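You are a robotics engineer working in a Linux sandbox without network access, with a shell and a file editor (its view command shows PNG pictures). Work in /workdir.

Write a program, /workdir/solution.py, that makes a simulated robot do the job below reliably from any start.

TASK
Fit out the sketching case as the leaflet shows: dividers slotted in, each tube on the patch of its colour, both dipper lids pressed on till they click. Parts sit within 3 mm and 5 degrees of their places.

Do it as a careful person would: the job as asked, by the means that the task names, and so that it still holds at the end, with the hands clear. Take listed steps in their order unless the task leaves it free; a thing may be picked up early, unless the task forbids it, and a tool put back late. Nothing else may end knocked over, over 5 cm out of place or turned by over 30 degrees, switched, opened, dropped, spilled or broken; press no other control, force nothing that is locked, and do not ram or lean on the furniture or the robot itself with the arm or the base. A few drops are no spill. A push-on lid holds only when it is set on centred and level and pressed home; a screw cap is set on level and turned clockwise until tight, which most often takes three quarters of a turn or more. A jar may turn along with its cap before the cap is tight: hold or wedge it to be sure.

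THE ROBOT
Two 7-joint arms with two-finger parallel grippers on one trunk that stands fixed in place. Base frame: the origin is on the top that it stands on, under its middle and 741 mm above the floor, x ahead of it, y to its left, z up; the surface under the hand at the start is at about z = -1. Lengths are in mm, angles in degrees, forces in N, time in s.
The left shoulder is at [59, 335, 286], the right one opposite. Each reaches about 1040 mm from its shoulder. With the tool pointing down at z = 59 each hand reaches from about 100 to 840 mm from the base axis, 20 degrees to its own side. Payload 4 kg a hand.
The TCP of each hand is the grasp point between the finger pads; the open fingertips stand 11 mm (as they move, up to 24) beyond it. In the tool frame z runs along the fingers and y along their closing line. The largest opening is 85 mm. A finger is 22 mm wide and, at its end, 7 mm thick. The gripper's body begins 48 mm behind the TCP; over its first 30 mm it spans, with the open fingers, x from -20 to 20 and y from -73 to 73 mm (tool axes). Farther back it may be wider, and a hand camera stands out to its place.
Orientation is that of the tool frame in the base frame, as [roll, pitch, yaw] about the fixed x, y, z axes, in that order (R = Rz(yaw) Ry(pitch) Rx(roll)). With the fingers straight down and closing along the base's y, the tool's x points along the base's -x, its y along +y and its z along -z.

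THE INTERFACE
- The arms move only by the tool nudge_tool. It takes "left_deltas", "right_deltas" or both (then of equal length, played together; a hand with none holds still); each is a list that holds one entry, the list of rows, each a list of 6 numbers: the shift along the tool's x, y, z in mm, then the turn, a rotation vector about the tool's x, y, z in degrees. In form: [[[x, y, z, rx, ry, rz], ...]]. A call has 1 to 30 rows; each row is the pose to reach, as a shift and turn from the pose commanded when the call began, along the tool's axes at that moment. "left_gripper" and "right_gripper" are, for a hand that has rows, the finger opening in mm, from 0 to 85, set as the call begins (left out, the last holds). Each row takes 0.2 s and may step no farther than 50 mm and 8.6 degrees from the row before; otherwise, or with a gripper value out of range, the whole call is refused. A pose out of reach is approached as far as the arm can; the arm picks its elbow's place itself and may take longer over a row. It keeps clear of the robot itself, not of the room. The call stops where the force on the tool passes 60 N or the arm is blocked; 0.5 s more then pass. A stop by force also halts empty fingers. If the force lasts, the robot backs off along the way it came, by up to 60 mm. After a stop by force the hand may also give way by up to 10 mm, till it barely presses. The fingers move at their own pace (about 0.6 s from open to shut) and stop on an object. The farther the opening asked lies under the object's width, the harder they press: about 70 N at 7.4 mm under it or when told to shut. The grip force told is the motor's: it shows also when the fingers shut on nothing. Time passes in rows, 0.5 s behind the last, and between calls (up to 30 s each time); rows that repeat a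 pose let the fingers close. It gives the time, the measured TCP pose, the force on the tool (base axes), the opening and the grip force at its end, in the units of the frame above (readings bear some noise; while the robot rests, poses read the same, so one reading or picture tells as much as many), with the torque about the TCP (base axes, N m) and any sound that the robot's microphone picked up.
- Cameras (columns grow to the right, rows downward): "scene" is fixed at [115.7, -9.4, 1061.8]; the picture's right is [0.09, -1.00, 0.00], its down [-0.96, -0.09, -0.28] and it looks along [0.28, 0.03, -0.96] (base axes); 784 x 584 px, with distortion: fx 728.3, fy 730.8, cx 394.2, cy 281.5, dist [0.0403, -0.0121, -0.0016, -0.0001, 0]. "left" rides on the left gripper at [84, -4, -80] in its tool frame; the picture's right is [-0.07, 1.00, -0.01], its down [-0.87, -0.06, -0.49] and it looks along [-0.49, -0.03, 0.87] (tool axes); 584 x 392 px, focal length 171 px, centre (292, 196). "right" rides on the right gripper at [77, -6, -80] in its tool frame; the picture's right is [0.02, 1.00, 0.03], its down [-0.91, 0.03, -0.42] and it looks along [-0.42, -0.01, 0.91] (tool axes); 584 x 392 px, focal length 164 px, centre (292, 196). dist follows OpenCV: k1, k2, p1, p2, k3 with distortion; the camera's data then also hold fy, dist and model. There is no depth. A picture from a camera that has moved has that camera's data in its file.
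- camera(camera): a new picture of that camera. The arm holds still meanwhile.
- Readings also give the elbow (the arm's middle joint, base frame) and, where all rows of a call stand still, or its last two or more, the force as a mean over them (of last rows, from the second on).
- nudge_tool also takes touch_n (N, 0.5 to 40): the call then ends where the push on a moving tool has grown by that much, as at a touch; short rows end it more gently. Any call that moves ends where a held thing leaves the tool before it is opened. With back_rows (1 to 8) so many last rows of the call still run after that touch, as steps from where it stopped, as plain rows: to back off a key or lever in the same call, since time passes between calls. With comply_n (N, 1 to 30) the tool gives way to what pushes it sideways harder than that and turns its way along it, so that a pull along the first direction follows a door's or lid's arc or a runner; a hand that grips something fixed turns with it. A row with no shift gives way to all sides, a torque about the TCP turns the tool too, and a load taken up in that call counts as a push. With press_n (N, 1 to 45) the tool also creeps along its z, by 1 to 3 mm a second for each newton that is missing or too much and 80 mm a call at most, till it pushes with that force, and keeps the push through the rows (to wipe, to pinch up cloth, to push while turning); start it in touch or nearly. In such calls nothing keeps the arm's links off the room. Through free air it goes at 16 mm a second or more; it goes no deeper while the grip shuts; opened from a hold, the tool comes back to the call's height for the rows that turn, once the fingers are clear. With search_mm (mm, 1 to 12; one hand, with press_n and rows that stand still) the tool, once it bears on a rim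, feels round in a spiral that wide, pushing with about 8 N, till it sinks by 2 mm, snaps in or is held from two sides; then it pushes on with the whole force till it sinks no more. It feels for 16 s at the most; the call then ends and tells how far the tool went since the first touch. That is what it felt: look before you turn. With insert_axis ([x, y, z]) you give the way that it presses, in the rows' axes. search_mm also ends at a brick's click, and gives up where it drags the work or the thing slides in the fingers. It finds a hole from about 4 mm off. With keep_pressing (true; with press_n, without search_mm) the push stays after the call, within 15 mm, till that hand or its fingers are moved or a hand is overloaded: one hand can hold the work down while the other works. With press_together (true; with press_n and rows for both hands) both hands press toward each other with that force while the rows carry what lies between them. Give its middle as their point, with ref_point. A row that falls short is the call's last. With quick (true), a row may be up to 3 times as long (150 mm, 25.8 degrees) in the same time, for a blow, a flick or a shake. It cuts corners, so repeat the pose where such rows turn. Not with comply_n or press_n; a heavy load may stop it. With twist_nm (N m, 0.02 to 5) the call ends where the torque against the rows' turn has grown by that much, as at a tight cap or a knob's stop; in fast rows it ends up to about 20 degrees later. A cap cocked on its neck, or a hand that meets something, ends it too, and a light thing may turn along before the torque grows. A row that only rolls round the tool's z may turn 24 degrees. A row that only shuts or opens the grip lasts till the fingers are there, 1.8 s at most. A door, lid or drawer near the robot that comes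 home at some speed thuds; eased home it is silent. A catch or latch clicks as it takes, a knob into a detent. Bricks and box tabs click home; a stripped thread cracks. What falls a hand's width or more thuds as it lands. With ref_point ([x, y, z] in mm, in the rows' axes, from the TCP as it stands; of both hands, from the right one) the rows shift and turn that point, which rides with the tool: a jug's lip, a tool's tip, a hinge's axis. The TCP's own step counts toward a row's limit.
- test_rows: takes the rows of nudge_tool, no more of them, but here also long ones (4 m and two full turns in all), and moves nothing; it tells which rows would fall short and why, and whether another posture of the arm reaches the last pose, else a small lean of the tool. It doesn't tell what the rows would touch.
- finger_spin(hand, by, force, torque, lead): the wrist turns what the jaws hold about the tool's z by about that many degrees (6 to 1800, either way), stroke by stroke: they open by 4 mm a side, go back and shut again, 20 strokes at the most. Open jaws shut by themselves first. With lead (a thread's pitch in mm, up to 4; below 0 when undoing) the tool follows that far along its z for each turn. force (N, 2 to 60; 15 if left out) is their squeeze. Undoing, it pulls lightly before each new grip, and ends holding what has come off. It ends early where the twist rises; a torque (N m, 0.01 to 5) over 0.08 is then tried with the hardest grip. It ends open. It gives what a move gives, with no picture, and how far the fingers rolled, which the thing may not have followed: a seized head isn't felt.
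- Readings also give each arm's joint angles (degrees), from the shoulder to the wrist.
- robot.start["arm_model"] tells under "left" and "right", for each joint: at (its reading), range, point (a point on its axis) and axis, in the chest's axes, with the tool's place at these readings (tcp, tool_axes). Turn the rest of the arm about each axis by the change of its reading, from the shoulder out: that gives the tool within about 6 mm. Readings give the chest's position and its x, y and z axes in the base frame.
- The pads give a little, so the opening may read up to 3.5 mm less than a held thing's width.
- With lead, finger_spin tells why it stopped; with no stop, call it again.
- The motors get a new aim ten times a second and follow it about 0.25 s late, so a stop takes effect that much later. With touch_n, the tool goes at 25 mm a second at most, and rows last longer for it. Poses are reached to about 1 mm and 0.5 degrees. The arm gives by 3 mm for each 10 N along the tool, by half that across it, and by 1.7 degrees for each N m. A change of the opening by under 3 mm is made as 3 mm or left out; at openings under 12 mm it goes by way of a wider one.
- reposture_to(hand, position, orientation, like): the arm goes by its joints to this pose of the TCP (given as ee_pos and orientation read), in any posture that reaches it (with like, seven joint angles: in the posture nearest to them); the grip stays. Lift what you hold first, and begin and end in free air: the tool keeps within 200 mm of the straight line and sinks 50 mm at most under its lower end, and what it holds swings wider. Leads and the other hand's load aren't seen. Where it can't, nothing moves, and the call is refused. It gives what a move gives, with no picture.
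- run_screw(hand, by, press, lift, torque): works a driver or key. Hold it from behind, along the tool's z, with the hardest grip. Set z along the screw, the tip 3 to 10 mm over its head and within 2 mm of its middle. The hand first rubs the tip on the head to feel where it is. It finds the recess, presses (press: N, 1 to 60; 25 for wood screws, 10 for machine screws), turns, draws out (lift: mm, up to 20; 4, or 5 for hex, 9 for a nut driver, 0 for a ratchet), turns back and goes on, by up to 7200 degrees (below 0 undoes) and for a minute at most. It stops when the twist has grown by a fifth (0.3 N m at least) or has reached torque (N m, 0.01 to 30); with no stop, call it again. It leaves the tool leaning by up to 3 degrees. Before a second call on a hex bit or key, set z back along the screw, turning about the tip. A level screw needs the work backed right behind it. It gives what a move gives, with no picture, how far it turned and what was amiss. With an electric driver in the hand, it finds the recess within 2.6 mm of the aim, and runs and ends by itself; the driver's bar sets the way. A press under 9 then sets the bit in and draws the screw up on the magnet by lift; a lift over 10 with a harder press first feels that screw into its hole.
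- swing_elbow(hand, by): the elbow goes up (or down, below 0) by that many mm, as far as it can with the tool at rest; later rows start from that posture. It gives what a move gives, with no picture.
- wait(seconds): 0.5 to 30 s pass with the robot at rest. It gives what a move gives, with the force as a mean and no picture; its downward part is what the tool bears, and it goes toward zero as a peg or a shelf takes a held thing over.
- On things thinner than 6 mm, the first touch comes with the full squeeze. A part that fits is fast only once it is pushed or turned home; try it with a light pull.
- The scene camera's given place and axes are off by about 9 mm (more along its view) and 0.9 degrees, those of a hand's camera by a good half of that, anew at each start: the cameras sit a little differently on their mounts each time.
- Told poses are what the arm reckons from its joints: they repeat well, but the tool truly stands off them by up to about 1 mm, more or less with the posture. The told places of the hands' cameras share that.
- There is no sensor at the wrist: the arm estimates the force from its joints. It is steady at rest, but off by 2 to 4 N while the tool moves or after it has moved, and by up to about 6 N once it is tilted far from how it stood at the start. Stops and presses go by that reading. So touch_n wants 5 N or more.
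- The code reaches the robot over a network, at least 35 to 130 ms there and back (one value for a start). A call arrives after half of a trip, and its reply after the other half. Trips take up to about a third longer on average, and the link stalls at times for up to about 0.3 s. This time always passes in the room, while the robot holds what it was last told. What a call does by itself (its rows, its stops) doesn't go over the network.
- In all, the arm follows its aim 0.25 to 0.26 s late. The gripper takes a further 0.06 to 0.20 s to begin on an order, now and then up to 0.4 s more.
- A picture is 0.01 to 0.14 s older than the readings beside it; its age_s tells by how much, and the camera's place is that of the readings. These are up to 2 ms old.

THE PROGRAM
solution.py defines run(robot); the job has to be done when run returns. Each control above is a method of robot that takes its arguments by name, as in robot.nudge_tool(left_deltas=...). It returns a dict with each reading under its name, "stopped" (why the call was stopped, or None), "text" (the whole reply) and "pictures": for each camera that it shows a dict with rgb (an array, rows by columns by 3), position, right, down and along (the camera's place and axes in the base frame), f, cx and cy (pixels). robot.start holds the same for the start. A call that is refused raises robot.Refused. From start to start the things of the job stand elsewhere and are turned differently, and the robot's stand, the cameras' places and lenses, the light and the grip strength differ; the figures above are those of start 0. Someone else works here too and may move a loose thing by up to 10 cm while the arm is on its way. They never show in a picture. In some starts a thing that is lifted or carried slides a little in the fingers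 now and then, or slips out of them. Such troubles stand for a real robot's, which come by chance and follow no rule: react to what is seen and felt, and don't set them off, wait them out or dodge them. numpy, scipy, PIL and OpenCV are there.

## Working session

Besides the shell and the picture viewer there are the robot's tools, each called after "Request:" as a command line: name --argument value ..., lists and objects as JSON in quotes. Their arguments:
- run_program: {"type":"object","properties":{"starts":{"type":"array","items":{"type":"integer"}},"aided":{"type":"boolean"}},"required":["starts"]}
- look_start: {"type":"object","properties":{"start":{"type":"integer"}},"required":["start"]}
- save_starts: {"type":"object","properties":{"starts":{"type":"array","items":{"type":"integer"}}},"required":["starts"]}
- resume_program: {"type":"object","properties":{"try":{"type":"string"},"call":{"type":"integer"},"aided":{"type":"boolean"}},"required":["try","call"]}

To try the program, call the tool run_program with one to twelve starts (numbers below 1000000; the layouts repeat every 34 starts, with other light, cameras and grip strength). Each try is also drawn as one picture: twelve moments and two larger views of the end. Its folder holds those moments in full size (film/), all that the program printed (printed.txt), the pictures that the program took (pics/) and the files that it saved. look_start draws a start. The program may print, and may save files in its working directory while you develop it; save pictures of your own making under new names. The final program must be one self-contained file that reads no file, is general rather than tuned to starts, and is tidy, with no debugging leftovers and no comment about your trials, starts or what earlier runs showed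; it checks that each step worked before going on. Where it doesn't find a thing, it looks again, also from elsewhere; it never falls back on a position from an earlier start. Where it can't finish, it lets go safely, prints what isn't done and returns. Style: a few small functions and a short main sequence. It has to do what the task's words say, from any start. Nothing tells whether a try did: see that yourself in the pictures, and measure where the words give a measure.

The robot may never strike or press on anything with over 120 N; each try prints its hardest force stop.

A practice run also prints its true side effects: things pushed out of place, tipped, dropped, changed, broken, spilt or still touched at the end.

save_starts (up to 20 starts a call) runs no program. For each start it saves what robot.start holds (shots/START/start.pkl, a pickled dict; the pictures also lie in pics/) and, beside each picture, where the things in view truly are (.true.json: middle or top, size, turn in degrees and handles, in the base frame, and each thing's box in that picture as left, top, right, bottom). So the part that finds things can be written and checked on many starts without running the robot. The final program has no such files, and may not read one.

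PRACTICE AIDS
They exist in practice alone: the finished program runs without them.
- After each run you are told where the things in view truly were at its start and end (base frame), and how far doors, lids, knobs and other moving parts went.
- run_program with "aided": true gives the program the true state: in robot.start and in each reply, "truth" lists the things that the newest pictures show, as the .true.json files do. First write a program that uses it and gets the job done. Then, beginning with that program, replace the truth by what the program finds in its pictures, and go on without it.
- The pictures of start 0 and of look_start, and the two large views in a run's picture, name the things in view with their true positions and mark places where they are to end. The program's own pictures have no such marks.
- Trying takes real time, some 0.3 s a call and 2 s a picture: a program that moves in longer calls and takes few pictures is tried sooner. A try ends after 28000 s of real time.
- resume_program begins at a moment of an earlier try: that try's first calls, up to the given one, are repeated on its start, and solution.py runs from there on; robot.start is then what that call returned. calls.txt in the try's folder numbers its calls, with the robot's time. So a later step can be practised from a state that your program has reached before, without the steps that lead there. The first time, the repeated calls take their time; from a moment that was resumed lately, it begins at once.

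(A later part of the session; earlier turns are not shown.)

Request:
run_program --starts '[420,421,422,423,424,425,426,427,428,429]'

```text
start 420: the program ran to its end; ended at 1505 s after 876 calls; force stops 0; side effects: none; picture: runs/044_start420/film.png
truly, at the start (base frame, mm): long divider middle [395.0, 230.0, 24.0], turned -170.0 degrees; long divider middle [392.0, 272.0, 27.0], turned -174.0 degrees; short divider middle [388.0, 311.0, 27.0], turned 6.0 degrees; short divider middle [384.0, 349.0, 27.0], turned 6.0 degrees; short divider middle [380.0, 387.0, 27.0], turned -174.0 degrees; short divider middle [376.0, 425.0, 27.0], turned -174.0 degrees; yellow gouache tube middle [310.0, -214.0, 21.0], turned 88.0 degrees; red gouache tube middle [547.0, -264.0, 21.0], turned 66.0 degrees; blue gouache tube middle [236.0, -341.0, 11.0], turned -122.0 degrees; green gouache tube middle [450.0, -259.0, 21.0], turned 159.0 degrees; white gouache tube middle [385.0, -252.0, 21.0], turned 158.0 degrees; water dipper middle [541.0, 112.0, 24.0], turned -83.0 degrees; travel brush middle [237.0, 340.0, 22.0], turned 96.0 degrees; water dipper middle [572.0, -167.0, 24.0], turned -174.0 degrees; travel brush middle [189.0, 335.0, 22.0], turned 96.0 degrees; round sponge middle [476.0, -150.0, 22.0]
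truly, at the end (base frame, mm): long divider middle [386.0, 67.0, 25.0], turned -84.0 degrees; long divider middle [334.0, 61.0, 25.0], turned -84.0 degrees; short divider middle [417.0, -7.0, 25.0], turned 6.0 degrees; short divider middle [412.0, 44.0, 25.0], turned 6.0 degrees; short divider middle [407.0, 94.0, 25.0], turned 6.0 degrees; short divider middle [402.0, 145.0, 25.0], turned 6.0 degrees; yellow gouache tube middle [428.0, 175.0, 26.0], turned -85.0 degrees; red gouache tube middle [433.0, 124.0, 26.0], turned -85.0 degrees; blue gouache tube middle [439.0, 71.0, 26.0], turned -83.0 degrees; green gouache tube middle [444.0, 21.0, 26.0], turned -85.0 degrees; white gouache tube middle [449.0, -29.0, 26.0], turned -84.0 degrees; water dipper middle [349.0, 166.0, 30.0], turned -53.0 degrees; travel brush middle [315.0, 59.0, 33.0], turned -84.0 degrees; water dipper middle [355.0, 115.0, 30.0], turned -174.0 degrees; travel brush middle [295.0, 57.0, 33.0], turned -84.0 degrees; round sponge middle [360.0, 63.0, 27.0]
white tube: it is not in the fingers
The case is fitted out.

start 421: the program ran to its end; ended at 3115 s after 1521 calls; force stops 0; side effects: none; picture: runs/044_start421/film.png
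truly, at the start (base frame, mm): long divider middle [464.0, 208.0, 30.0], turned -177.0 degrees; long divider middle [462.0, 244.0, 30.0], turned -177.0 degrees; short divider middle [460.0, 285.0, 30.0], turned 3.0 degrees; short divider middle [458.0, 325.0, 30.0], turned 3.0 degrees; short divider middle [456.0, 364.0, 30.0], turned -177.0 degrees; short divider middle [454.0, 404.0, 30.0], turned 3.0 degrees; yellow gouache tube middle [382.0, -301.0, 23.0], turned 7.0 degrees; red gouache tube middle [645.0, -247.0, 18.0], turned 142.0 degrees; blue gouache tube middle [277.0, -300.0, 23.0], turned 145.0 degrees; green gouache tube middle [529.0, -284.0, 23.0], turned -26.0 degrees; white gouache tube middle [449.0, -297.0, 23.0], turned 157.0 degrees; water dipper middle [519.0, -216.0, 26.0], turned -18.0 degrees; travel brush middle [306.0, 324.0, 24.0], turned 93.0 degrees; water dipper middle [609.0, -73.0, 26.0], turned -114.0 degrees; travel brush middle [256.0, 315.0, 24.0], turned 93.0 degrees; round sponge middle [270.0, -213.0, 24.0]
truly, at the end (base frame, mm): long divider middle [445.0, 32.0, 28.0], turned -87.0 degrees; long divider middle [390.0, 29.0, 28.0], turned -87.0 degrees; short divider middle [473.0, -47.0, 28.0], turned 3.0 degrees; short divider middle [470.0, 6.0, 28.0], turned 3.0 degrees; short divider middle [468.0, 60.0, 28.0], turned 3.0 degrees; short divider middle [465.0, 113.0, 28.0], turned 3.0 degrees; yellow gouache tube middle [495.0, 142.0, 29.0], turned -89.0 degrees; red gouache tube middle [496.0, 88.0, 29.0], turned -84.0 degrees; blue gouache tube middle [500.0, 34.0, 29.0], turned -87.0 degrees; green gouache tube middle [529.0, -284.0, 23.0], turned -26.0 degrees; white gouache tube middle [503.0, -70.0,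 29.0], turned -87.0 degrees; water dipper middle [415.0, 84.0, 32.0], turned 18.0 degrees; travel brush middle [370.0, 28.0, 36.0], turned -87.0 degrees; water dipper middle [412.0, 138.0, 32.0], turned -83.0 degrees; travel brush middle [349.0, 27.0, 36.0], turned -87.0 degrees; round sponge middle [416.0, 31.0, 30.0]
green tube: it is nowhere to be seen
green tube: it is nowhere to be seen
green tube: it is nowhere to be seen
green tube: it is nowhere to be seen
dipper: it is no longer there
white tube: it is not in its seat
white tube: it is nowhere to be seen
white tube: it is nowhere to be seen
white tube: it is nowhere to be seen
white tube: it is nowhere to be seen
Not done: white tube, green tube

start 422: the program ran to its end; ended at 1342 s after 827 calls; force stops 0; side effects: none; picture: runs/044_start422/film.png
truly, at the start (base frame, mm): long divider middle [440.0, 143.0, 28.0], turned 174.0 degrees; long divider middle [444.0, 178.0, 28.0], turned 174.0 degrees; short divider middle [449.0, 217.0, 28.0], turned 174.0 degrees; short divider middle [453.0, 255.0, 28.0], turned 174.0 degrees; short divider middle [457.0, 292.0, 28.0], turned 174.0 degrees; short divider middle [461.0, 330.0, 28.0], turned -6.0 degrees; yellow gouache tube middle [437.0, -336.0, 22.0], turned -12.0 degrees; red gouache tube middle [519.0, -363.0, 22.0], turned 57.0 degrees; blue gouache tube middle [172.0, -390.0, 11.0], turned -120.0 degrees; green gouache tube middle [329.0, -325.0, 22.0], turned 163.0 degrees; white gouache tube middle [164.0, -192.0, 12.0], turned 6.0 degrees; water dipper middle [552.0, 20.0, 25.0], turned 153.0 degrees; travel brush middle [309.0, 278.0, 23.0], turned 84.0 degrees; water dipper middle [213.0, -303.0, 25.0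], turned -178.0 degrees; travel brush middle [261.0, 283.0, 23.0], turned 84.0 degrees; round sponge middle [277.0, -333.0, 23.0]
truly, at the end (base frame, mm): long divider middle [395.0, -19.0, 26.0], turned -96.0 degrees; long divider middle [343.0, -14.0, 26.0], turned -96.0 degrees; short divider middle [410.0, -98.0, 26.0], turned -7.0 degrees; short divider middle [415.0, -47.0, 26.0], turned -6.0 degrees; short divider middle [420.0, 3.0, 26.0], turned -6.0 degrees; short divider middle [427.0, 54.0, 26.0], turned -6.0 degrees; yellow gouache tube middle [458.0, 76.0, 27.0], turned -96.0 degrees; red gouache tube middle [453.0, 25.0, 27.0], turned -96.0 degrees; blue gouache tube middle [447.0, -24.0, 27.0], turned -95.0 degrees; green gouache tube middle [442.0, -76.0, 27.0], turned -97.0 degrees; white gouache tube middle [435.0, -126.0, 27.0], turned -98.0 degrees; water dipper middle [380.0, 85.0, 30.0], turned 123.0 degrees; travel brush middle [325.0, -13.0, 34.0], turned -96.0 degrees; water dipper middle [375.0, 36.0, 30.0], turned -179.0 degrees; travel brush middle [304.0, -9.0, 34.0], turned -96.0 degrees; round sponge middle [369.0, -16.0, 28.0]
The case is fitted out.

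start 423: the program ran to its end; ended at 2137 s after 831 calls; force stops 0; side effects: none; picture: runs/044_start423/film.png
truly, at the start (base frame, mm): long divider middle [391.0, 187.0, 23.0], turned 0.0 degrees; long divider middle [391.0, 225.0, 23.0], turned -180.0 degrees; short divider middle [391.0, 267.0, 23.0], turned 0.0 degrees; short divider middle [391.0, 308.0, 23.0], turned -180.0 degrees; short divider middle [391.0, 348.0, 23.0], turned -180.0 degrees; short divider middle [390.0, 389.0, 23.0], turned -180.0 degrees; yellow gouache tube middle [437.0, -328.0, 16.0], turned 84.0 degrees; red gouache tube middle [339.0, -317.0, 16.0], turned 20.0 degrees; blue gouache tube middle [177.0, -226.0, 16.0], turned 33.0 degrees; green gouache tube middle [207.0, -310.0, 16.0], turned -30.0 degrees; white gouache tube middle [283.0, -358.0, 16.0], turned 179.0 degrees; travel brush middle [235.0, 314.0, 17.0], turned 90.0 degrees; water dipper middle [398.0, -209.0, 19.0], turned -79.0 degrees; travel brush middle [183.0, 314.0, 18.0], turned -90.0 degrees; round sponge middle [503.0, -173.0, 17.0]; low-tack tape roll middle [555.0, -298.0, 9.0], turned -159.0 degrees
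truly, at the end (base frame, mm): long divider middle [363.0, 7.0, 21.0], turned 90.0 degrees; long divider middle [307.0, 7.0, 21.0], turned -90.0 degrees; short divider middle [388.0, -74.0, 21.0], turned 0.0 degrees; short divider middle [389.0, -19.0, 21.0], turned 0.0 degrees; short divider middle [388.0, 34.0, 21.0], turned 0.0 degrees; short divider middle [388.0, 89.0, 21.0], turned 0.0 degrees; yellow gouache tube middle [418.0, 118.0, 22.0], turned -90.0 degrees; red gouache tube middle [420.0, 62.0, 22.0], turned -93.0 degrees; blue gouache tube middle [421.0, 7.0, 22.0], turned -88.0 degrees; green gouache tube middle [420.0, -46.0, 14.0], turned 90.0 degrees; white gouache tube middle [421.0, -101.0, 22.0], turned -90.0 degrees; water dipper middle [184.0, -117.0, 19.0], turned 44.0 degrees; travel brush middle [287.0, 7.0, 29.0], turned -90.0 degrees; water dipper middle [398.0, -209.0, 19.0], turned -79.0 degrees; travel brush middle [265.0, 7.0, 29.0], turned -90.0 degrees; round sponge middle [335.0, 7.0, 23.0]
white tube: stopped in row 4 (right hand): the held thing left the tool; the commanded pose is now the measured one
white tube: stopped in row 3 (right hand): the held thing left the tool; the commanded pose is now the measured one
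green tube: it is not in the fingers
dipper: the arm has no free way there
dipper: the arm has no free way there
dipper: the arm has no free way there
dipper: the arm has no free way there
dipper: the arm has no free way there
dipper: the arm has no free way there
dipper: the arm has no free way there
dipper: the arm has no free way there
dipper: the arm has no free way there
dipper: the arm has no free way there
dipper: the arm has no free way there
dipper: the arm has no free way there
dipper: the arm has no free way there
dipper: the arm has no free way there
dipper: the arm has no free way there
dipper: the arm has no free way there
Not done: dipper, dipper, lid, lid

start 424: the program ran to its end; ended at 1187 s after 731 calls; force stops 0; side effects: none; picture: runs/044_start424/film.png
truly, at the start (base frame, mm): long divider middle [485.0, 125.0, 21.0], turned -6.0 degrees; long divider middle [489.0, 161.0, 21.0], turned 174.0 degrees; short divider middle [493.0, 201.0, 21.0], turned -6.0 degrees; short divider middle [497.0, 240.0, 21.0], turned -6.0 degrees; short divider middle [502.0, 279.0, 21.0], turned -6.0 degrees; short divider middle [506.0, 318.0, 21.0], turned 174.0 degrees; yellow gouache tube middle [243.0, -313.0, 14.0], turned -169.0 degrees; red gouache tube middle [445.0, -361.0, 14.0], turned -162.0 degrees; blue gouache tube middle [207.0, -25.0, 3.0], turned -152.0 degrees; green gouache tube middle [544.0, -394.0, 14.0], turned 139.0 degrees; white gouache tube middle [390.0, -345.0, 14.0], turned 0.0 degrees; water dipper middle [506.0, -276.0, 18.0], turned -179.0 degrees; travel brush middle [348.0, 263.0, 16.0], turned 84.0 degrees; water dipper middle [266.0, -401.0, 18.0], turned 173.0 degrees; travel brush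 middle [299.0, 268.0, 16.0], turned 84.0 degrees; round sponge middle [305.0, -339.0, 15.0]
truly, at the end (base frame, mm): long divider middle [439.0, -44.0, 19.0], turned 84.0 degrees; long divider middle [385.0, -38.0, 19.0], turned 84.0 degrees; short divider middle [454.0, -125.0, 19.0], turned -6.0 degrees; short divider middle [460.0, -73.0, 19.0], turned -6.0 degrees; short divider middle [465.0, -20.0, 19.0], turned -6.0 degrees; short divider middle [472.0, 31.0, 19.0], turned -6.0 degrees; yellow gouache tube middle [503.0, 55.0, 20.0], turned -98.0 degrees; red gouache tube middle [498.0, 1.0, 20.0], turned -96.0 degrees; blue gouache tube middle [493.0, -51.0, 20.0], turned -95.0 degrees; green gouache tube middle [487.0, -101.0, 20.0], turned -98.0 degrees; white gouache tube middle [481.0, -155.0, 20.0], turned -98.0 degrees; water dipper middle [423.0, 64.0, 24.0], turned -121.0 degrees; travel brush middle [366.0, -36.0, 27.0], turned -96.0 degrees; water dipper middle [419.0, 11.0, 24.0], turned 158.0 degrees; travel brush middle [345.0, -34.0, 27.0], turned -96.0 degrees; round sponge middle [411.0, -39.0, 21.0]
The case is fitted out.

start 425: the program ran to its end; ended at 1691 s after 957 calls; force stops 0; side effects: none; picture: runs/044_start425/film.png
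truly, at the start (base frame, mm): long divider middle [460.0, 189.0, 22.0], turned 1.0 degrees; long divider middle [460.0, 224.0, 22.0], turned 1.0 degrees; short divider middle [459.0, 263.0, 22.0], turned -179.0 degrees; short divider middle [459.0, 301.0, 22.0], turned -179.0 degrees; short divider middle [458.0, 339.0, 22.0], turned 1.0 degrees; short divider middle [447.0, 377.0, 22.0], turned -180.0 degrees; yellow gouache tube middle [437.0, -290.0, 15.0], turned 4.0 degrees; red gouache tube middle [611.0, -275.0, 13.0], turned 136.0 degrees; blue gouache tube middle [232.0, -307.0, 9.0], turned 52.0 degrees; green gouache tube middle [496.0, -283.0, 15.0], turned 156.0 degrees; white gouache tube middle [329.0, -315.0, 15.0], turned 157.0 degrees; water dipper middle [474.0, -202.0, 18.0], turned -173.0 degrees; travel brush middle [313.0, 306.0, 16.0], turned 91.0 degrees; water dipper middle [387.0, -208.0, 18.0], turned 55.0 degrees; travel brush middle [264.0, 305.0, 17.0], turned -89.0 degrees; round sponge middle [228.0, -95.0, 10.0]
truly, at the end (base frame, mm): long divider middle [436.0, 21.0, 20.0], turned 91.0 degrees; long divider middle [384.0, 21.0, 20.0], turned -89.0 degrees; short divider middle [460.0, -55.0, 20.0], turned 1.0 degrees; short divider middle [460.0, -3.0, 20.0], turned 1.0 degrees; short divider middle [460.0, 48.0, 20.0], turned 1.0 degrees; short divider middle [458.0, 98.0, 20.0], turned 1.0 degrees; yellow gouache tube middle [488.0, 123.0, 21.0], turned -88.0 degrees; red gouache tube middle [489.0, 74.0, 21.0], turned -89.0 degrees; blue gouache tube middle [488.0, 22.0, 21.0], turned -92.0 degrees; green gouache tube middle [490.0, -29.0, 21.0], turned -87.0 degrees; white gouache tube middle [490.0, -80.0, 21.0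], turned -88.0 degrees; water dipper middle [408.0, 124.0, 24.0], turned -127.0 degrees; travel brush middle [365.0, 20.0, 27.0], turned -89.0 degrees; water dipper middle [408.0, 73.0, 24.0], turned 54.0 degrees; travel brush middle [345.0, 19.0, 27.0], turned -89.0 degrees; round sponge middle [410.0, 21.0, 22.0]
short divider: stopped in row 5 (left hand): the held thing left the tool; the commanded pose is now the measured one
blue tube: stopped in row 4 (left hand): the held thing left the tool; the commanded pose is now the measured one
red tube: it is not in the fingers
The case is fitted out.

start 426: the program ran to its end; ended at 1343 s after 811 calls; force stops 0; side effects: none; picture: runs/044_start426/film.png
truly, at the start (base frame, mm): long divider middle [474.0, 193.0, 26.0], turned 178.0 degrees; long divider middle [476.0, 230.0, 26.0], turned 178.0 degrees; short divider middle [478.0, 270.0, 26.0], turned -2.0 degrees; short divider middle [479.0, 310.0, 26.0], turned 178.0 degrees; short divider middle [481.0, 350.0, 26.0], turned -2.0 degrees; short divider middle [483.0, 390.0, 26.0], turned 178.0 degrees; yellow gouache tube middle [502.0, -263.0, 19.0], turned 36.0 degrees; red gouache tube middle [616.0, -276.0, 13.0], turned 33.0 degrees; blue gouache tube middle [205.0, -262.0, 15.0], turned -87.0 degrees; green gouache tube middle [413.0, -290.0, 19.0], turned -87.0 degrees; white gouache tube middle [336.0, -344.0, 19.0], turned 12.0 degrees; water dipper middle [564.0, -356.0, 23.0], turned 64.0 degrees; travel brush middle [327.0, 324.0, 21.0], turned 88.0 degrees; water dipper middle [282.0, -180.0, 23.0], turned 104.0 degrees; travel brush middle [277.0, 326.0, 21.0], turned -92.0 degrees; round sponge middle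 [471.0, -176.0, 20.0]
truly, at the end (base frame, mm): long divider middle [438.0, 19.0, 24.0], turned 88.0 degrees; long divider middle [384.0, 22.0, 24.0], turned 88.0 degrees; short divider middle [459.0, -61.0, 24.0], turned -2.0 degrees; short divider middle [462.0, -8.0, 24.0], turned -2.0 degrees; short divider middle [464.0, 46.0, 24.0], turned -2.0 degrees; short divider middle [466.0, 98.0, 24.0], turned -3.0 degrees; yellow gouache tube middle [497.0, 123.0, 25.0], turned -91.0 degrees; red gouache tube middle [497.0, 70.0, 25.0], turned -91.0 degrees; blue gouache tube middle [493.0, 19.0, 25.0], turned -94.0 degrees; green gouache tube middle [492.0, -36.0, 25.0], turned -91.0 degrees; white gouache tube middle [488.0, -88.0, 25.0], turned -94.0 degrees; water dipper middle [414.0, 75.0, 28.0], turned 46.0 degrees; travel brush middle [365.0, 24.0, 32.0], turned -92.0 degrees; water dipper middle [416.0, 128.0, 28.0], turned 135.0 degrees; travel brush middle [343.0, 25.0, 32.0], turned -92.0 degrees; round sponge middle [410.0, 20.0, 26.0]
The case is fitted out.

start 427: the program ran to its end; ended at 1649 s after 967 calls; force stops 0; side effects: none; picture: runs/044_start427/film.png
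truly, at the start (base frame, mm): long divider middle [501.0, -230.0, 28.0], turned 1.0 degrees; long divider middle [501.0, -268.0, 28.0], turned 1.0 degrees; short divider middle [502.0, -309.0, 28.0], turned 1.0 degrees; short divider middle [502.0, -350.0, 28.0], turned 1.0 degrees; short divider middle [503.0, -390.0, 28.0], turned 1.0 degrees; short divider middle [503.0, -431.0, 28.0], turned 1.0 degrees; yellow gouache tube middle [586.0, 278.0, 21.0], turned 169.0 degrees; red gouache tube middle [325.0, 287.0, 9.0], turned 176.0 degrees; blue gouache tube middle [683.0, 274.0, 21.0], turned -94.0 degrees; green gouache tube middle [414.0, 164.0, 21.0], turned 98.0 degrees; white gouache tube middle [517.0, 272.0, 21.0], turned -50.0 degrees; water dipper middle [437.0, 235.0, 25.0], turned 114.0 degrees; travel brush middle [657.0, -355.0, 23.0], turned -89.0 degrees; water dipper middle [687.0, 339.0, 25.0], turned -161.0 degrees; travel brush middle [709.0, -354.0, 23.0], turned -89.0 degrees; round sponge middle [371.0, 68.0, 22.0]
truly, at the end (base frame, mm): long divider middle [528.0, -53.0, 26.0], turned -89.0 degrees; long divider middle [583.0, -52.0, 26.0], turned 91.0 degrees; short divider middle [502.0, 28.0, 26.0], turned -179.0 degrees; short divider middle [503.0, -26.0, 26.0], turned -179.0 degrees; short divider middle [503.0, -80.0, 26.0], turned -180.0 degrees; short divider middle [503.0, -135.0, 26.0], turned -180.0 degrees; yellow gouache tube middle [472.0, -162.0, 27.0], turned 90.0 degrees; red gouache tube middle [472.0, -109.0, 27.0], turned 92.0 degrees; blue gouache tube middle [471.0, -52.0, 27.0], turned 92.0 degrees; green gouache tube middle [470.0, 0.0, 27.0], turned 89.0 degrees; white gouache tube middle [469.0, 56.0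, 20.0], turned -91.0 degrees; water dipper middle [556.0, -161.0, 31.0], turned 70.0 degrees; travel brush middle [603.0, -51.0, 34.0], turned 91.0 degrees; water dipper middle [557.0, -106.0, 31.0], turned -135.0 degrees; travel brush middle [625.0, -51.0, 34.0], turned 91.0 degrees; round sponge middle [555.0, -52.0, 28.0]
white tube: it is no longer there
lid: it does not go down into its seat
The case is fitted out.

start 428: the program ran to its end; ended at 1274 s after 817 calls; force stops 0; side effects: none; picture: runs/044_start428/film.png
truly, at the start (base frame, mm): long divider middle [496.0, 165.0, 26.0], turned 175.0 degrees; long divider middle [499.0, 202.0, 26.0], turned 175.0 degrees; short divider middle [502.0, 244.0, 26.0], turned 175.0 degrees; short divider middle [505.0, 284.0, 26.0], turned -5.0 degrees; short divider middle [509.0, 325.0, 26.0], turned 175.0 degrees; short divider middle [512.0, 365.0, 26.0], turned 175.0 degrees; yellow gouache tube middle [556.0, -344.0, 19.0], turned -15.0 degrees; red gouache tube middle [401.0, -354.0, 19.0], turned -151.0 degrees; blue gouache tube middle [326.0, -317.0, 19.0], turned -19.0 degrees; green gouache tube middle [465.0, -363.0, 19.0], turned -156.0 degrees; white gouache tube middle [231.0, -302.0, 19.0], turned 77.0 degrees; water dipper middle [529.0, -239.0, 23.0], turned 146.0 degrees; travel brush middle [351.0, 304.0, 21.0], turned 85.0 degrees; water dipper middle [232.0, -231.0, 23.0], turned -70.0 degrees; travel brush middle [299.0, 308.0, 21.0], turned -95.0 degrees; round sponge middle [442.0, -204.0, 20.0]
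truly, at the end (base frame, mm): long divider middle [453.0, -11.0, 24.0], turned -95.0 degrees; long divider middle [398.0, -7.0, 24.0], turned -95.0 degrees; short divider middle [472.0, -94.0, 24.0], turned -5.0 degrees; short divider middle [477.0, -40.0, 24.0], turned -4.0 degrees; short divider middle [481.0, 14.0, 24.0], turned -5.0 degrees; short divider middle [485.0, 68.0, 24.0], turned -4.0 degrees; yellow gouache tube middle [520.0, 92.0, 25.0], turned -93.0 degrees; red gouache tube middle [513.0, 39.0, 25.0], turned -93.0 degrees; blue gouache tube middle [509.0, -15.0, 25.0], turned -94.0 degrees; green gouache tube middle [505.0, -68.0, 25.0], turned -93.0 degrees; white gouache tube middle [500.0, -125.0, 25.0], turned -94.0 degrees; water dipper middle [435.0, 100.0, 29.0], turned -169.0 degrees; travel brush middle [378.0, -5.0, 33.0], turned -95.0 degrees; water dipper middle [431.0, 45.0, 29.0], turned -70.0 degrees; travel brush middle [356.0, -3.0, 32.0], turned -95.0 degrees; round sponge middle [425.0, -9.0, 26.0]
The case is fitted out.

start 429: the program ran to its end; ended at 1348 s after 838 calls; force stops 0; side effects: none; picture: runs/044_start429/film.png
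truly, at the start (base frame, mm): long divider middle [490.0, 187.0, 24.0], turned 178.0 degrees; long divider middle [491.0, 222.0, 24.0], turned 178.0 degrees; short divider middle [492.0, 261.0, 24.0], turned 178.0 degrees; short divider middle [493.0, 299.0, 24.0], turned -2.0 degrees; short divider middle [494.0, 337.0, 24.0], turned 178.0 degrees; short divider middle [495.0, 375.0, 24.0], turned 178.0 degrees; yellow gouache tube middle [512.0, -376.0, 7.0], turned -76.0 degrees; red gouache tube middle [633.0, -319.0, 13.0], turned 68.0 degrees; blue gouache tube middle [237.0, -253.0, 13.0], turned -78.0 degrees; green gouache tube middle [632.0, -239.0, 13.0], turned -93.0 degrees; white gouache tube middle [396.0, -319.0, 18.0], turned -149.0 degrees; water dipper middle [572.0, -185.0, 21.0], turned 143.0 degrees; travel brush middle [348.0, 309.0, 19.0], turned -92.0 degrees; water dipper middle [535.0, -230.0, 21.0], turned 35.0 degrees; travel brush middle [299.0, 311.0, 19.0], turned 88.0 degrees; round sponge middle [247.0, -351.0, 14.0]
truly, at the end (base frame, mm): long divider middle [458.0, 20.0, 22.0], turned 88.0 degrees; long divider middle [406.0, 22.0, 22.0], turned 88.0 degrees; short divider middle [480.0, -56.0, 22.0], turned -1.0 degrees; short divider middle [481.0, -5.0, 22.0], turned -2.0 degrees; short divider middle [482.0, 45.0, 22.0], turned -2.0 degrees; short divider middle [484.0, 96.0, 22.0], turned -1.0 degrees; yellow gouache tube middle [513.0, 120.0, 23.0], turned -90.0 degrees; red gouache tube middle [512.0, 69.0, 23.0], turned -93.0 degrees; blue gouache tube middle [511.0, 21.0, 23.0], turned -92.0 degrees; green gouache tube middle [509.0, -32.0, 23.0], turned -90.0 degrees; white gouache tube middle [508.0, -83.0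, 23.0], turned -90.0 degrees; water dipper middle [434.0, 123.0, 26.0], turned -173.0 degrees; travel brush middle [388.0, 23.0, 30.0], turned -92.0 degrees; water dipper middle [433.0, 73.0, 26.0], turned 41.0 degrees; travel brush middle [367.0, 23.0, 30.0], turned -92.0 degrees; round sponge middle [432.0, 23.0, 24.0]
green tube: it needs a better grip
dipper: it is no longer there
The case is fitted out.
```

Request:
save_starts --starts '[421,423,427]'

```text
shots/421: start.pkl, pics/000_scene.true.json, pics/000_right.true.json, pics/000_left.true.json
shots/423: start.pkl, pics/000_scene.true.json, pics/000_right.true.json, pics/000_left.true.json
shots/427: start.pkl, pics/000_scene.true.json, pics/000_right.true.json, pics/000_left.true.json
```

```bash
cd /workdir && cat rebuild.py seq.py last.py; sed -n 80,200p lib.py; cat src/d_search.py
```

```text
"""python3 rebuild.py RUN NFOUND: state.pkl for a run of the final build, from its pictures (needs shots/N); views are numbered by file"""
from lib import *
import json
r=sys.argv[1];n=int(r.split('start')[1]);d='runs/'+r;f=Fake(n)
fs=sorted(glob.glob(d+'/pics/*.png'),key=lambda f:int(f.split('/')[-1].split('_')[0]))[3:]
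def cam(p):
    T=shift(*p['position']);T[:3,:3]=np.transpose([p['right'],p['down'],p['along']]);return T
fake_moves([]);b=Bench(f);mount={a.name:inverse(cam(f.start['pictures'][a.name]))@a.pose for a in b.arms}
seen=[dict(n=int(x.split('/')[-1].split('_')[0]),hand=(h:=x.split('_')[-1][:-4]),tool=cam(json.load(open(x[:-4]+'.json')))@mount[h],w=85,truth=[],held=None) for x in fs]
it=iter(zip(fs,seen))
def picture(a):
    x,e=next(it);assert e['hand']==a.name and norm(difference(e['tool'],a.pose))<30,(x,difference(e['tool'],a.pose))
    p=json.load(open(x[:-4]+'.json'));p['rgb']=cv2.imread(x)[:,:,::-1];return View(p,a.lens,Thing(gripper(85),e['tool']))
Arm.picture=picture;b.take_stock();k=int(sys.argv[2])
for p in b.loose: print(told(p,b.board))
done={s.kind for s in b.seats[:k]}
M={0:dict(case=b.case.pose,loose=[(p.shape.name,p.pose) for p in b.loose if p.shape not in done],found=[s.pose if i<k else None for i,s in enumerate(b.seats)],lost={})}
pickle.dump(dict(seen=seen,moments=M,model=f.start['arm_model'],chest=f.start['chest position'],scale=b.scale,board=b.board,case=b.case.pose,lens={a.name:(a.lens.mount,a.lens.balance) for a in b.arms}),open(d+'/state.pkl','wb'))
print(b.scale)
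from lib import *
b=replay(sys.argv[1]);lo,hi=map(int,sys.argv[2:4])
print('; '.join('%d%s %d,%d,%d a%d'%(e['n'],e['hand'][0],*(p:=inverse(b.board)@e['tool'])[:3,3],heading(p[:,0])) for e in b.S['seen'] if lo<=e['n']<=hi))
import cv2,numpy as np,sys,glob,os
from mont import mont
ims=[];labs=[]
for r in sys.argv[2:]:
    fs=sorted(glob.glob(f'runs/{r}/pics/*.png'),key=lambda f:int(os.path.basename(f).split('_')[0]))
    for i in map(int,sys.argv[1].split(',')):
        ims.append(cv2.imread(fs[i])[30:290,120:470].copy());labs.append(r[-3:]+' '+os.path.basename(fs[i])[:-4])
mont(ims,min(3,len(ims)),'v/a.png',1.5,labs)
    import json
    out=[]
    for s2 in (s%34,s%34+34):
        for f in glob.glob(f'/workdir/shots/{s2}/pics/*.true.json'):
            d=json.load(open(f));d=d if isinstance(d,list) else d['things']
            for t in d:
                if not any(t['name']==u['name'] and norm(np.subtract(t['centre'],u['centre']))<15 for u in out) and 'centre' in t: out.append(t)
    return out
def named(name,T): return [t for t in T if all(w in t['name'] for w in name.split()) and (name!='dipper' or 'lid' not in t['name'])]
def log(*a): pass
class Fake:
    class Refused(Exception): pass
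    def __init__(s,n): s.start=pickle.load(open(f'/workdir/shots/{n}/start.pkl','rb'));s.start.setdefault('stopped',None);s.start.setdefault('text','')
def fake_moves(hist):
    def rep(self,pose,joints): hist.append((self.name[0],int(abs(joints-self.joints).max())));self.pose,self.joints=pose,joints;return True
    def mv(self,*poses,**k): self.pose=poses[-1];q=self.solve(self.pose,self.joints);self.joints=q if q is not None else self.joints
    Arm.reposture=rep;Arm.move=mv;Arm.picture=lambda self: self.joints
def replay(r):
    """views of a run by call number, and a bench for it"""
    import json
    d=glob.glob(f'/workdir/runs/{r}')[0];S=pickle.load(open(d+'/state.pkl','rb'));L={};V={}
    for h,(m,w) in S['lens'].items(): L[h]=Lens();L[h].mount,L[h].balance=m,w
    class Lazy(dict):
        def __missing__(s,n):
            i,e=next((i,e) for i,e in enumerate(S['seen']) if e['n']==n);f=sorted(glob.glob(d+'/pics/*.png'),key=lambda f:int(f.split('/')[-1].split('_')[0]))[3+i][:-4];p=json.load(open(f+'.json'));p['rgb']=cv2.imread(f+'.png')[:,:,::-1]
            v=s[n]=View(p,L[e['hand']],*([Thing(gripper(round(e['w'])),e['tool'])] if 'w' in e else []));v.number=n;v.hand=e['hand'];return v
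    b=Bench.__new__(Bench);b.scale=sc=S['scale'];b.board=S['board'];b.case=Thing(Shape(empty_case(),sc),S['case']);b.ground=Thing(Shape(GROUND,sc),b.board);b.stands=Thing(Shape(stands(),sc),b.board);b.seats=leaflet(sc);b.loose=[]
    b.K={x.kind.name:x.kind for x in b.seats};b.V=Lazy();b.N=[e['n'] for e in S['seen']];b.S=S
    return b
def moment(b,call):
    M=b.S['moments'][max(c for c in b.S['moments'] if c<=call)];b.case.pose=M['case'];b.loose=[Thing(b.K[n],p) for n,p in M['loose']];b.lost=collections.defaultdict(list,{b.K[n]:[Thing(b.K[n],p)] for n,p in M.get('lost',{}).items()})
    for s,f in zip(b.seats,M['found']): s.found=f
    return b
def armed(b):
    """fake arms for a replayed bench"""
    b.hist=[];fake_moves(b.hist);f=Fake(0);f.start['arm_model']=b.S['model'];f.start['chest position']=b.S['chest'];b.arms=l,r=Arm(f,'left'),Arm(f,'right');l.partner,r.partner=r,l
    b.set_board(b.board);b.rack_arm,b.open_arm=(l,r) if b.board[0,0]>0 else (r,l);b.failed_grasps=[];b.overviews=[]
    def g(self,o): self.opening=o
    Arm.grip=g
    return b
# ---------------------------------------------------------------- finding parts

GRID = 1.5


def edge_field(image, noise):
    """The edges of an image as two maps (cosine and sine of twice their direction), fading out at the noise."""
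    gx, gy = (cv2.Sobel(image, -1, 1 - k, k, scale=.25).reshape(*image.shape[:2], -1) for k in (0, 1))
    energy = (gx * gx + gy * gy).sum(2) + noise ** 2
    return [(gx * gx - gy * gy).sum(2) / energy, 2 * (gx * gy).sum(2) / energy]


class Plans:
    """Edges and colours in level planes round a frame, as a mean over views: sharp for what lies in the plane."""
    NEARNESS = 2e-6, 2e-5  # solid angles of a square mm at which a view counts not at all, and in full

    def __init__(self, views, frame, extent):
        xs, ys = np.meshgrid(*(np.arange(-half, half, GRID) for half in extent))
        self.views, self.frame, self.points, self.made = views, frame, np.dstack([xs, ys, 0 * xs]), {}

    def maps(self, view, points, colours):
        rgb = view.shows(points)
        return edge_field(rgb, 12) + [likeness(rgb, colour) ** (4 if colour == 'white' else 1) for colour in colours]

    def at(self, height, colours):
        key = round(height), *colours
        if key not in self.made:
            points = moved(self.frame @ shift(z=height), self.points)
            coarse, total, weights = points[2::5, 2::5], 0, .05
            for view in self.views:
                rays = view.pose[:3, 3] - coarse
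                seen = view.sees(coarse.reshape(-1, 3)).reshape(coarse.shape[:2])
                weight = cv2.resize(np.float32(seen * ramp(rays[..., 2] / norm(rays) ** 3, *self.NEARNESS)), points.shape[1::-1])
                total, weights = total + weight * np.array(self.maps(view, points, colours)), weights + weight
            self.made[key] = np.float32(total / weights)
        return self.made[key]


class Changes(Plans):
    """The same maps for what has come to show since earlier views from the same places."""
    NEARNESS = 0, 5e-6

    def __init__(self, earlier, views, frame, extent):
        super().__init__(views, frame, extent)
        self.earlier = {view: (old, view.rgb.mean((0, 1)) / old.rgb.mean((0, 1))) for view, old in zip(views, earlier)}

    def change(self, view, points):
        old, gain = self.earlier[view]
        return view.shows(points) - gain * old.shows(points)

    def amount(self, thing):
        points = moved(thing.pose, .6 * thing.shape.points)[None]
        return sum(norm(self.change(view, points)).mean() for view in self.views)

    def maps(self, view, points, colours):
        change, rgb = self.change(view, points), view.shows(points)
        return edge_field(change, 10) + [ramp(norm(change), 8, 30) * (.5 + .5 * likeness(rgb, colour)) for colour in colours]


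def correlate(maps, filters):
    return sum(cv2.filter2D(m, -1, f, borderType=cv2.BORDER_CONSTANT) for m, f in zip(maps, filters))


def templates(shape, colours, attitude):
    """What the plan maps should show of a shape in that attitude, as one filter for each map."""
    half = int(norm(shape.corners).max() / GRID) + 6
    masks, edges = {colour: np.zeros((2 * half + 1,) * 2, np.float32) for colour in colours}, 0
    for colour, hull in zip(shape.colours, shape.hulls):
        if colour in masks:
            mask = np.zeros((2 * half + 1,) * 2, np.uint8)
            corners = np.int32(16 * (moved(attitude, hull.points)[:, :2] / GRID + half))
            mask = np.float32(cv2.fillConvexPoly(mask, cv2.convexHull(corners), 255, cv2.LINE_AA, 4)) / 255
            masks[colour], edges = np.maximum(masks[colour], mask), edges + np.array(edge_field(mask, .7))
    filters, area = list(edges / np.hypot(*edges).sum()), sum(mask.sum() ** .5 for mask in masks.values())
    for colour, mask in masks.items():
        ring = cv2.dilate(mask, np.ones((9, 9))) - mask
        contrast = 0 if colour == 'steel' else .7
        filters.append((mask / mask.sum() - contrast * ring / ring.sum()) * mask.sum() ** .5 / area)
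    return filters


def stances(kind, scale):
    """The poses over a point of the board in which a part may be laid out."""
    if kind.family in ('divider', 'brush'):
        yaws, height = ((0,), 13) if kind.family == 'divider' else ((-90, 90), 8)
        return [shift(z=height * scale) @ turn(z=yaw + skew) for yaw in yaws for skew in np.arange(-12, 12.1, 1.5)]
    return [shift(z=level * scale) @ turn(z=yaw) @ kind.rest
            for level in (TABLE, BOARD) for yaw in range(0, 360, 360 if kind.round else 15)]


def fallen_stances(kind):
    rolls = (0, 90) if kind.family == 'divider' else (0,)
    yaws = np.arange(0, 360 / len(rolls), 360 if kind.round else 350 / kind.half[0])
    return [shift(z=z) @ turn(z=yaw) @ turn(x=roll) for z in (-6, 7, 20, 33) for yaw in yaws for roll in rolls]


def sightings(kind, plans, poses):
    """Likely poses of a part, best first."""
    colours = sorted({colour for colour in kind.colours if colour})
    best = which = 0
    for index, pose in enumerate(poses):
        top = moved(pose, kind.corners)[:, 2].max()
        maps = plans.at(top if kind.round or kind.family == 'divider' else pose[2, 3], colours)
        score = correlate(maps, templates(kind, colours, pose))
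        best, which = np.maximum(score, best), np.where(score > best, index, which)
    while best.max() > .12:
        peak = np.unravel_index(best.argmax(), best.shape)
        pose = shift(*plans.points[peak]) @ poses[which[peak]]
        STATE['score'] = best[peak]  #D
        yield plans.frame @ pose
        offsets = (plans.points - plans.points[peak]) @ pose[:3, :3]
        best[(abs(offsets) < .6 * kind.half + 8).all(2)] = 0


def nearest_views(views, point, count=6):
    seeing = [view for view in views if view.sees(point + box([-12, 12], [-12, 12], [0])).all()]
    return sorted(seeing, key=lambda view: norm(view.pose[:3, 3] - point))[:count]


def settled(kind, pose, ground):
    """The pose in which a part would rest there, be it level or leaning over the board's edge."""
    pose, (low, high) = inverse(ground.pose) @ pose, ground.shape.hulls[0].points[[0, -1]]
    for step in (4, .5):
        leans = Rotation.from_rotvec(step * box(range(-8, 9), range(-8, 9), [0]), degrees=True).as_matrix()
        points = kind.points @ (leans @ pose[:3, :3]).transpose(0, 2, 1) + pose[:3, 3]
        on_board = ((points > low) & (points < high))[..., :2].all(2)
        rises = (np.where(on_board, high[2], low[2]) - points[..., 2]).max(1)
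        pose[:3, :3] = leans[rises.argmin()] @ pose[:3, :3]
        pose[2, 3] += rises.min()
    return ground.pose @ pose


def best_of(things):
    return max(things, key=lambda thing: thing.support)


def notch_contrast(kind, pose, views):
    """How much the places where a divider would have its notches differ from the wood beside them."""
    total = 0
    for view, notch in itertools.product(views, kind.notches):
        face = np.sign(moved(inverse(pose), view.pose[:3, 3])[1]) * kind.half[1]
        spots = moved(pose, notch + box([0, -5.5, 5.5], [face], [0]))
        if view.sees(spots).all():
            rgb = view.shows(spots[None])[0]
            total += norm(rgb[1:] - rgb[0]).min()
    return total


def fit_among(kind, pose, views, reaches, others, leeway=(8, 8, 6, 12, 12, 10)):
    """A fit that loses its support as far as the part would reach into other things, or be one of them."""
    part = fit(kind, pose, views, kind.fixable * leeway, reaches, others)
    points = np.r_[moved(part.pose, kind.points), [part.position]]
    part.support *= ramp(min([thing.distance(points).min() for thing in others], default=0), -7, -2)
    part.support *= not any(thing.shape is kind and thing.distance(part.position[None]) < 1 for thing in others)
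    return part


def identify(kind, pose, views, others, ground=None):
    """The best fit of a part near a pose; one that rests on the ground, else at the pose's height, is preferred."""
    def resting_near(start):
        start = settled(kind, start, ground) if ground else start
        return fit_among(kind, start, views, (4, 3, 2, 1.5), others, (8, 8, .7, 5 if kind.family == 'tube' else .5, .5, 10))
    pivot = moved(pose, [0, 0, kind.half[2] * kind.round])
    steps = [(0, 0, 0), *box([-3.5, 3.5], [-3.5, 3.5], [0])]
    tube_in_cell = kind.family == 'tube' and not ground
    yaws = (0, -10, 10) if tube_in_cell else (0,)
    starts = [shift(*step) @ about(pivot, yaw * UP) @ pose for step in steps for yaw in yaws]
    leans = [(0, 0, 0)] + [side * pose[:3, k] * min(20, 900 / kind.half[1 - k]) for k in (0, 1) for side in (-1, 1)]
    resting = resting_near(best_of(map(resting_near, starts)).pose)
    leaning = [fit_among(kind, about(pivot, lean) @ pose, views, (7, 5, 3, 2), others) for lean in leans]
    free = fit_among(kind, best_of([resting] + leaning).pose, views, (3, 2, 2, 1.5), others)
    STATE['both'] = np.array([resting.support, free.support])  #D
    ends = box([-1, 1], [0], [0]) * kind.half
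    only_rolled = not kind.round and norm(moved(free.pose - resting.pose, ends)).max() < 4
    if tube_in_cell:
        needed = .4
    elif only_rolled and ground:  # a slim part's roll shows poorly in its outline
        needed = .6
    else:
        needed = 1.05 if kind.half[0] > 60 else .9 if ground else .75
    part = resting if resting.support > needed * free.support else free
    if kind.family == 'divider' and ground:
        ways = [part.pose @ turn(*half_turn) for half_turn in 180 * np.eye(4)[:, :3]]
        way = max(ways, key=lambda way: notch_contrast(kind, way, views))
        part = resting_near(way) if part is resting else fit_among(kind, way, views, (3, 2, 1.5), others)
    if ground and part.position[2] < settled(kind, part.pose, ground)[2, 3] - 10:
        part.support = 0.
    return part


def tumbled(kind, pose, views, others):
    """The likeliest poses of a part that lies anyhow, near a pose."""
    parts = []
    for *jitter, spin, pitch, roll in np.random.default_rng(0).uniform(-1, 1, (500, 6)):
        place = pose[:3, 3] + np.multiply(jitter, [6, 8, 16])
        yaw = heading(pose[:, 0]) + 180 * (spin if kind.round else spin > 0)
        attitude = turn(z=yaw) @ turn(y=pitch * abs(pitch) * 1800 / kind.half[0] * (not kind.round)) @ turn(x=180 * roll)
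        parts.append(Thing(kind, shift(*place) @ attitude))
    for reaches, blockers, keep in (((8, 5), (), 50), ((6, 4, 3, 2), others, 3)):
        parts = [fit_among(kind, part.pose, views, reaches, blockers) for part in parts]
        parts = sorted(parts, key=lambda part: -part.support)[:keep]
    return [part.pose for part in parts]
```

View /workdir/runs/044_start421/film.png

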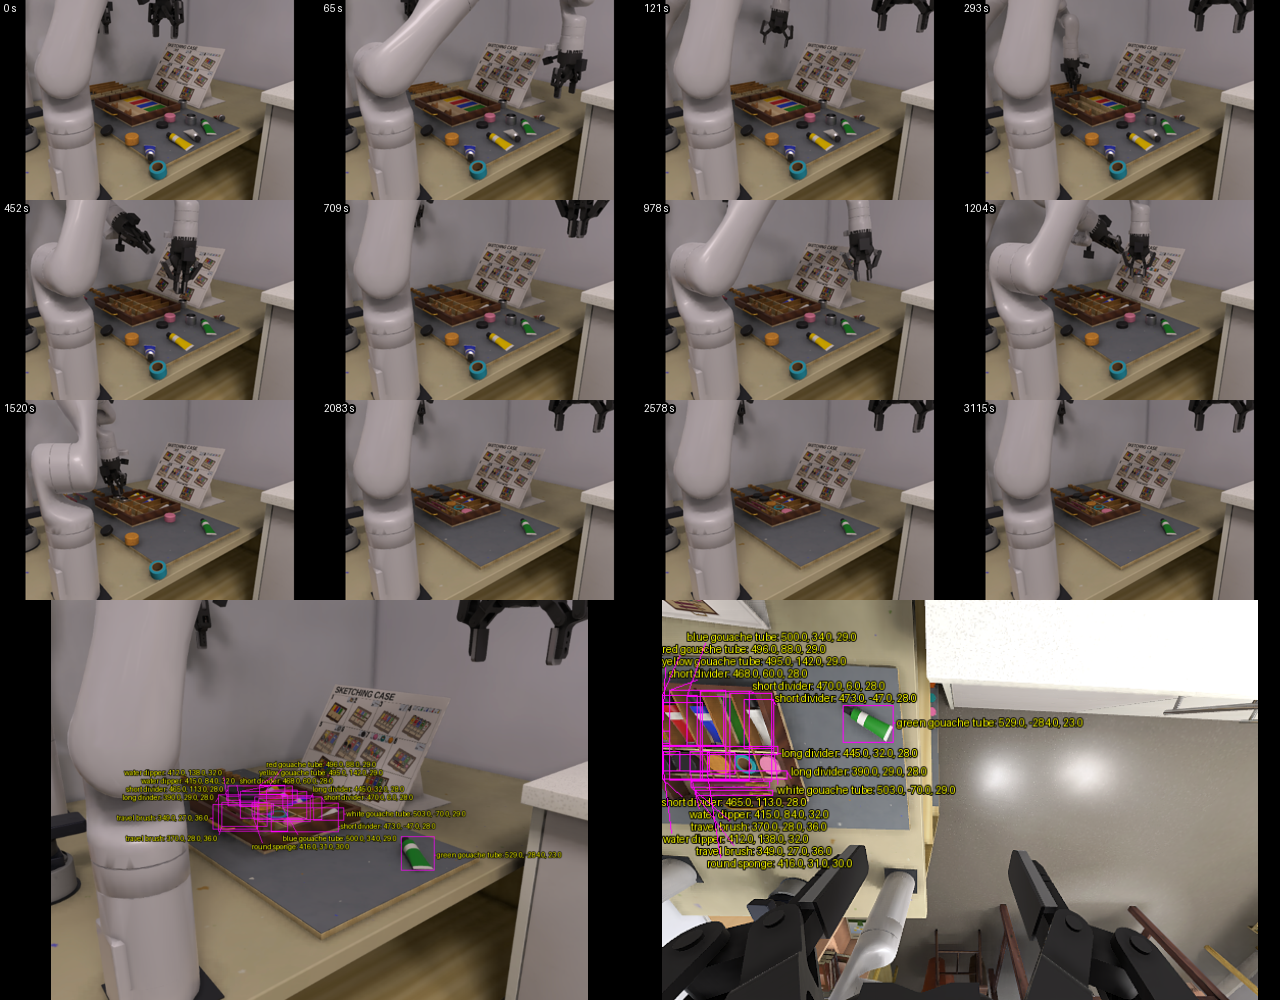

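```bash
cd /workdir && (python3 rebuild.py 044_start421 0 > o1.txt 2>&1 & python3 rebuild.py 044_start423 11 > o2.txt 2>&1; wait); cut -c1-110 o1.txt; echo; cut -c1-110 o2.txt
```

```text
long divider [ 26.9 174.3  13.5] yaw -0.0 tilt [0.6 0. ] support 0.52
long divider [ 27.  211.1  13.6] yaw -180.0 tilt [0.3 0. ] support 0.47
short divider [ 28.6 331.2  12.1] yaw -180.0 tilt [ 0.4 -1.3] support 0.53
short divider [ 28.7 371.9   9.6] yaw 0.2 tilt [-0.5  0.4] support 0.47
short divider [ 27.5 291.6  13.7] yaw 0.1 tilt [0.3 0.2] support 0.44
short divider [ 27.6 251.8  13.7] yaw 0.0 tilt [0.4 0.1] support 0.44
blue tube [-176.3 -327.     5.7] yaw -126.5 tilt [-0.6  8.6] support 0.35
red tube [ 192.3 -286.7   -2.8] yaw -130.0 tilt [-10.1  13.7] support 0.31
yellow tube [ -71.4 -332.6    3.9] yaw 96.1 tilt [ 9.6 -2.6] support 0.33
lid [-202.8 -116.8   -1.8] yaw -0.0 tilt [  0.4 -25.7] support 0.35
lid [ -29.3 -204.8    0.3] yaw 0.2 tilt [4.5 3.6] support 0.35
soap [  23.1 -184.9    8.4] yaw 0.4 tilt [11.5  5.3] support 0.42
tape [-209.9 -404.2    2.9] yaw 0.4 tilt [  7.6 -17.5] support 0.42
sponge [-181.8 -239.6    8.9] yaw -0.0 tilt [-0.1  0. ] support 0.35
brush [-176.2  291.5    7.8] yaw 90.5 tilt [-1.8 -1. ] support 0.62
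brush [-124.9  297.9    8. ] yaw 89.9 tilt [-0.7 -0. ] support 0.57
white tube [  -5.2 -329.9    2.8] yaw -115.1 tilt [-9.8  0.3] support 0.36
dipper [ 161.1 -112.8   10.5] yaw 0.0 tilt [-0.1 -0.3] support 0.45
dipper [  66.8 -248.9   10.3] yaw -0.0 tilt [ 0.1 -0.1] support 0.37
1.0081432082248092

long divider [ 32.7 216.2  13.2] yaw -0.0 tilt [0.  0.7] support 0.54
long divider [ 32.  178.3  13.1] yaw 179.9 tilt [0.2 0.8] support 0.51
short divider [ 30.1 339.8  13.5] yaw -179.6 tilt [0.6 0.9] support 0.51
short divider [ 33.7 257.9  13.6] yaw -0.0 tilt [0.7 0.6] support 0.45
short divider [ 29.9 299.1  13.3] yaw -179.8 tilt [1.1 0.8] support 0.45
short divider [ 29.9 382.   11. ] yaw 179.7 tilt [-0.5 -0.5] support 0.43
green tube [-159.4 -317.2    3. ] yaw 60.5 tilt [ 3.4 -9.9] support 0.58
blue tube [-186.8 -232.4    3.3] yaw 123.5 tilt [10.4 -0.7] support 0.56
red tube [ -26.7 -326.     3.3] yaw 110.1 tilt [ 9.8 -2.1] support 0.50
yellow tube [  70.8 -339.     3.3] yaw 171.7 tilt [-5.4  9.1] support 0.66
lid [ -76.9 -198.3    0.1] yaw -0.0 tilt [ 0.4 -0.1] support 0.58
lid [-183.    18.2    0.8] yaw 0.0 tilt [0.2 0.2] support 0.55
soap [  98.1 -239.3    7.1] yaw 0.0 tilt [-0.1 -0. ] support 0.55
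tape [ 187.8 -309.4    0.9] yaw -0.0 tilt [ 0.2 22.2] support 0.70
sponge [ 137.8 -184.7    8. ] yaw 0.0 tilt [-0.  -0.1] support 0.70
brush [-176.1  306.6   10. ] yaw -90.0 tilt [-0.1 20. ] support 0.45
brush [-124.9  305.3    9.2] yaw 90.2 tilt [-1.  0.] support 0.39
white tube [ -84.5 -365.     2.8] yaw -93.1 tilt [-9.1 -4.6] support 0.64
dipper [  32.4 -218.9   10.4] yaw -0.0 tilt [-0.2  0.1] support 0.53
dipper [-179.8 -123.2   10.8] yaw -0.0 tilt [ 0.1 -0.1] support 0.49
1.034843676592498
```

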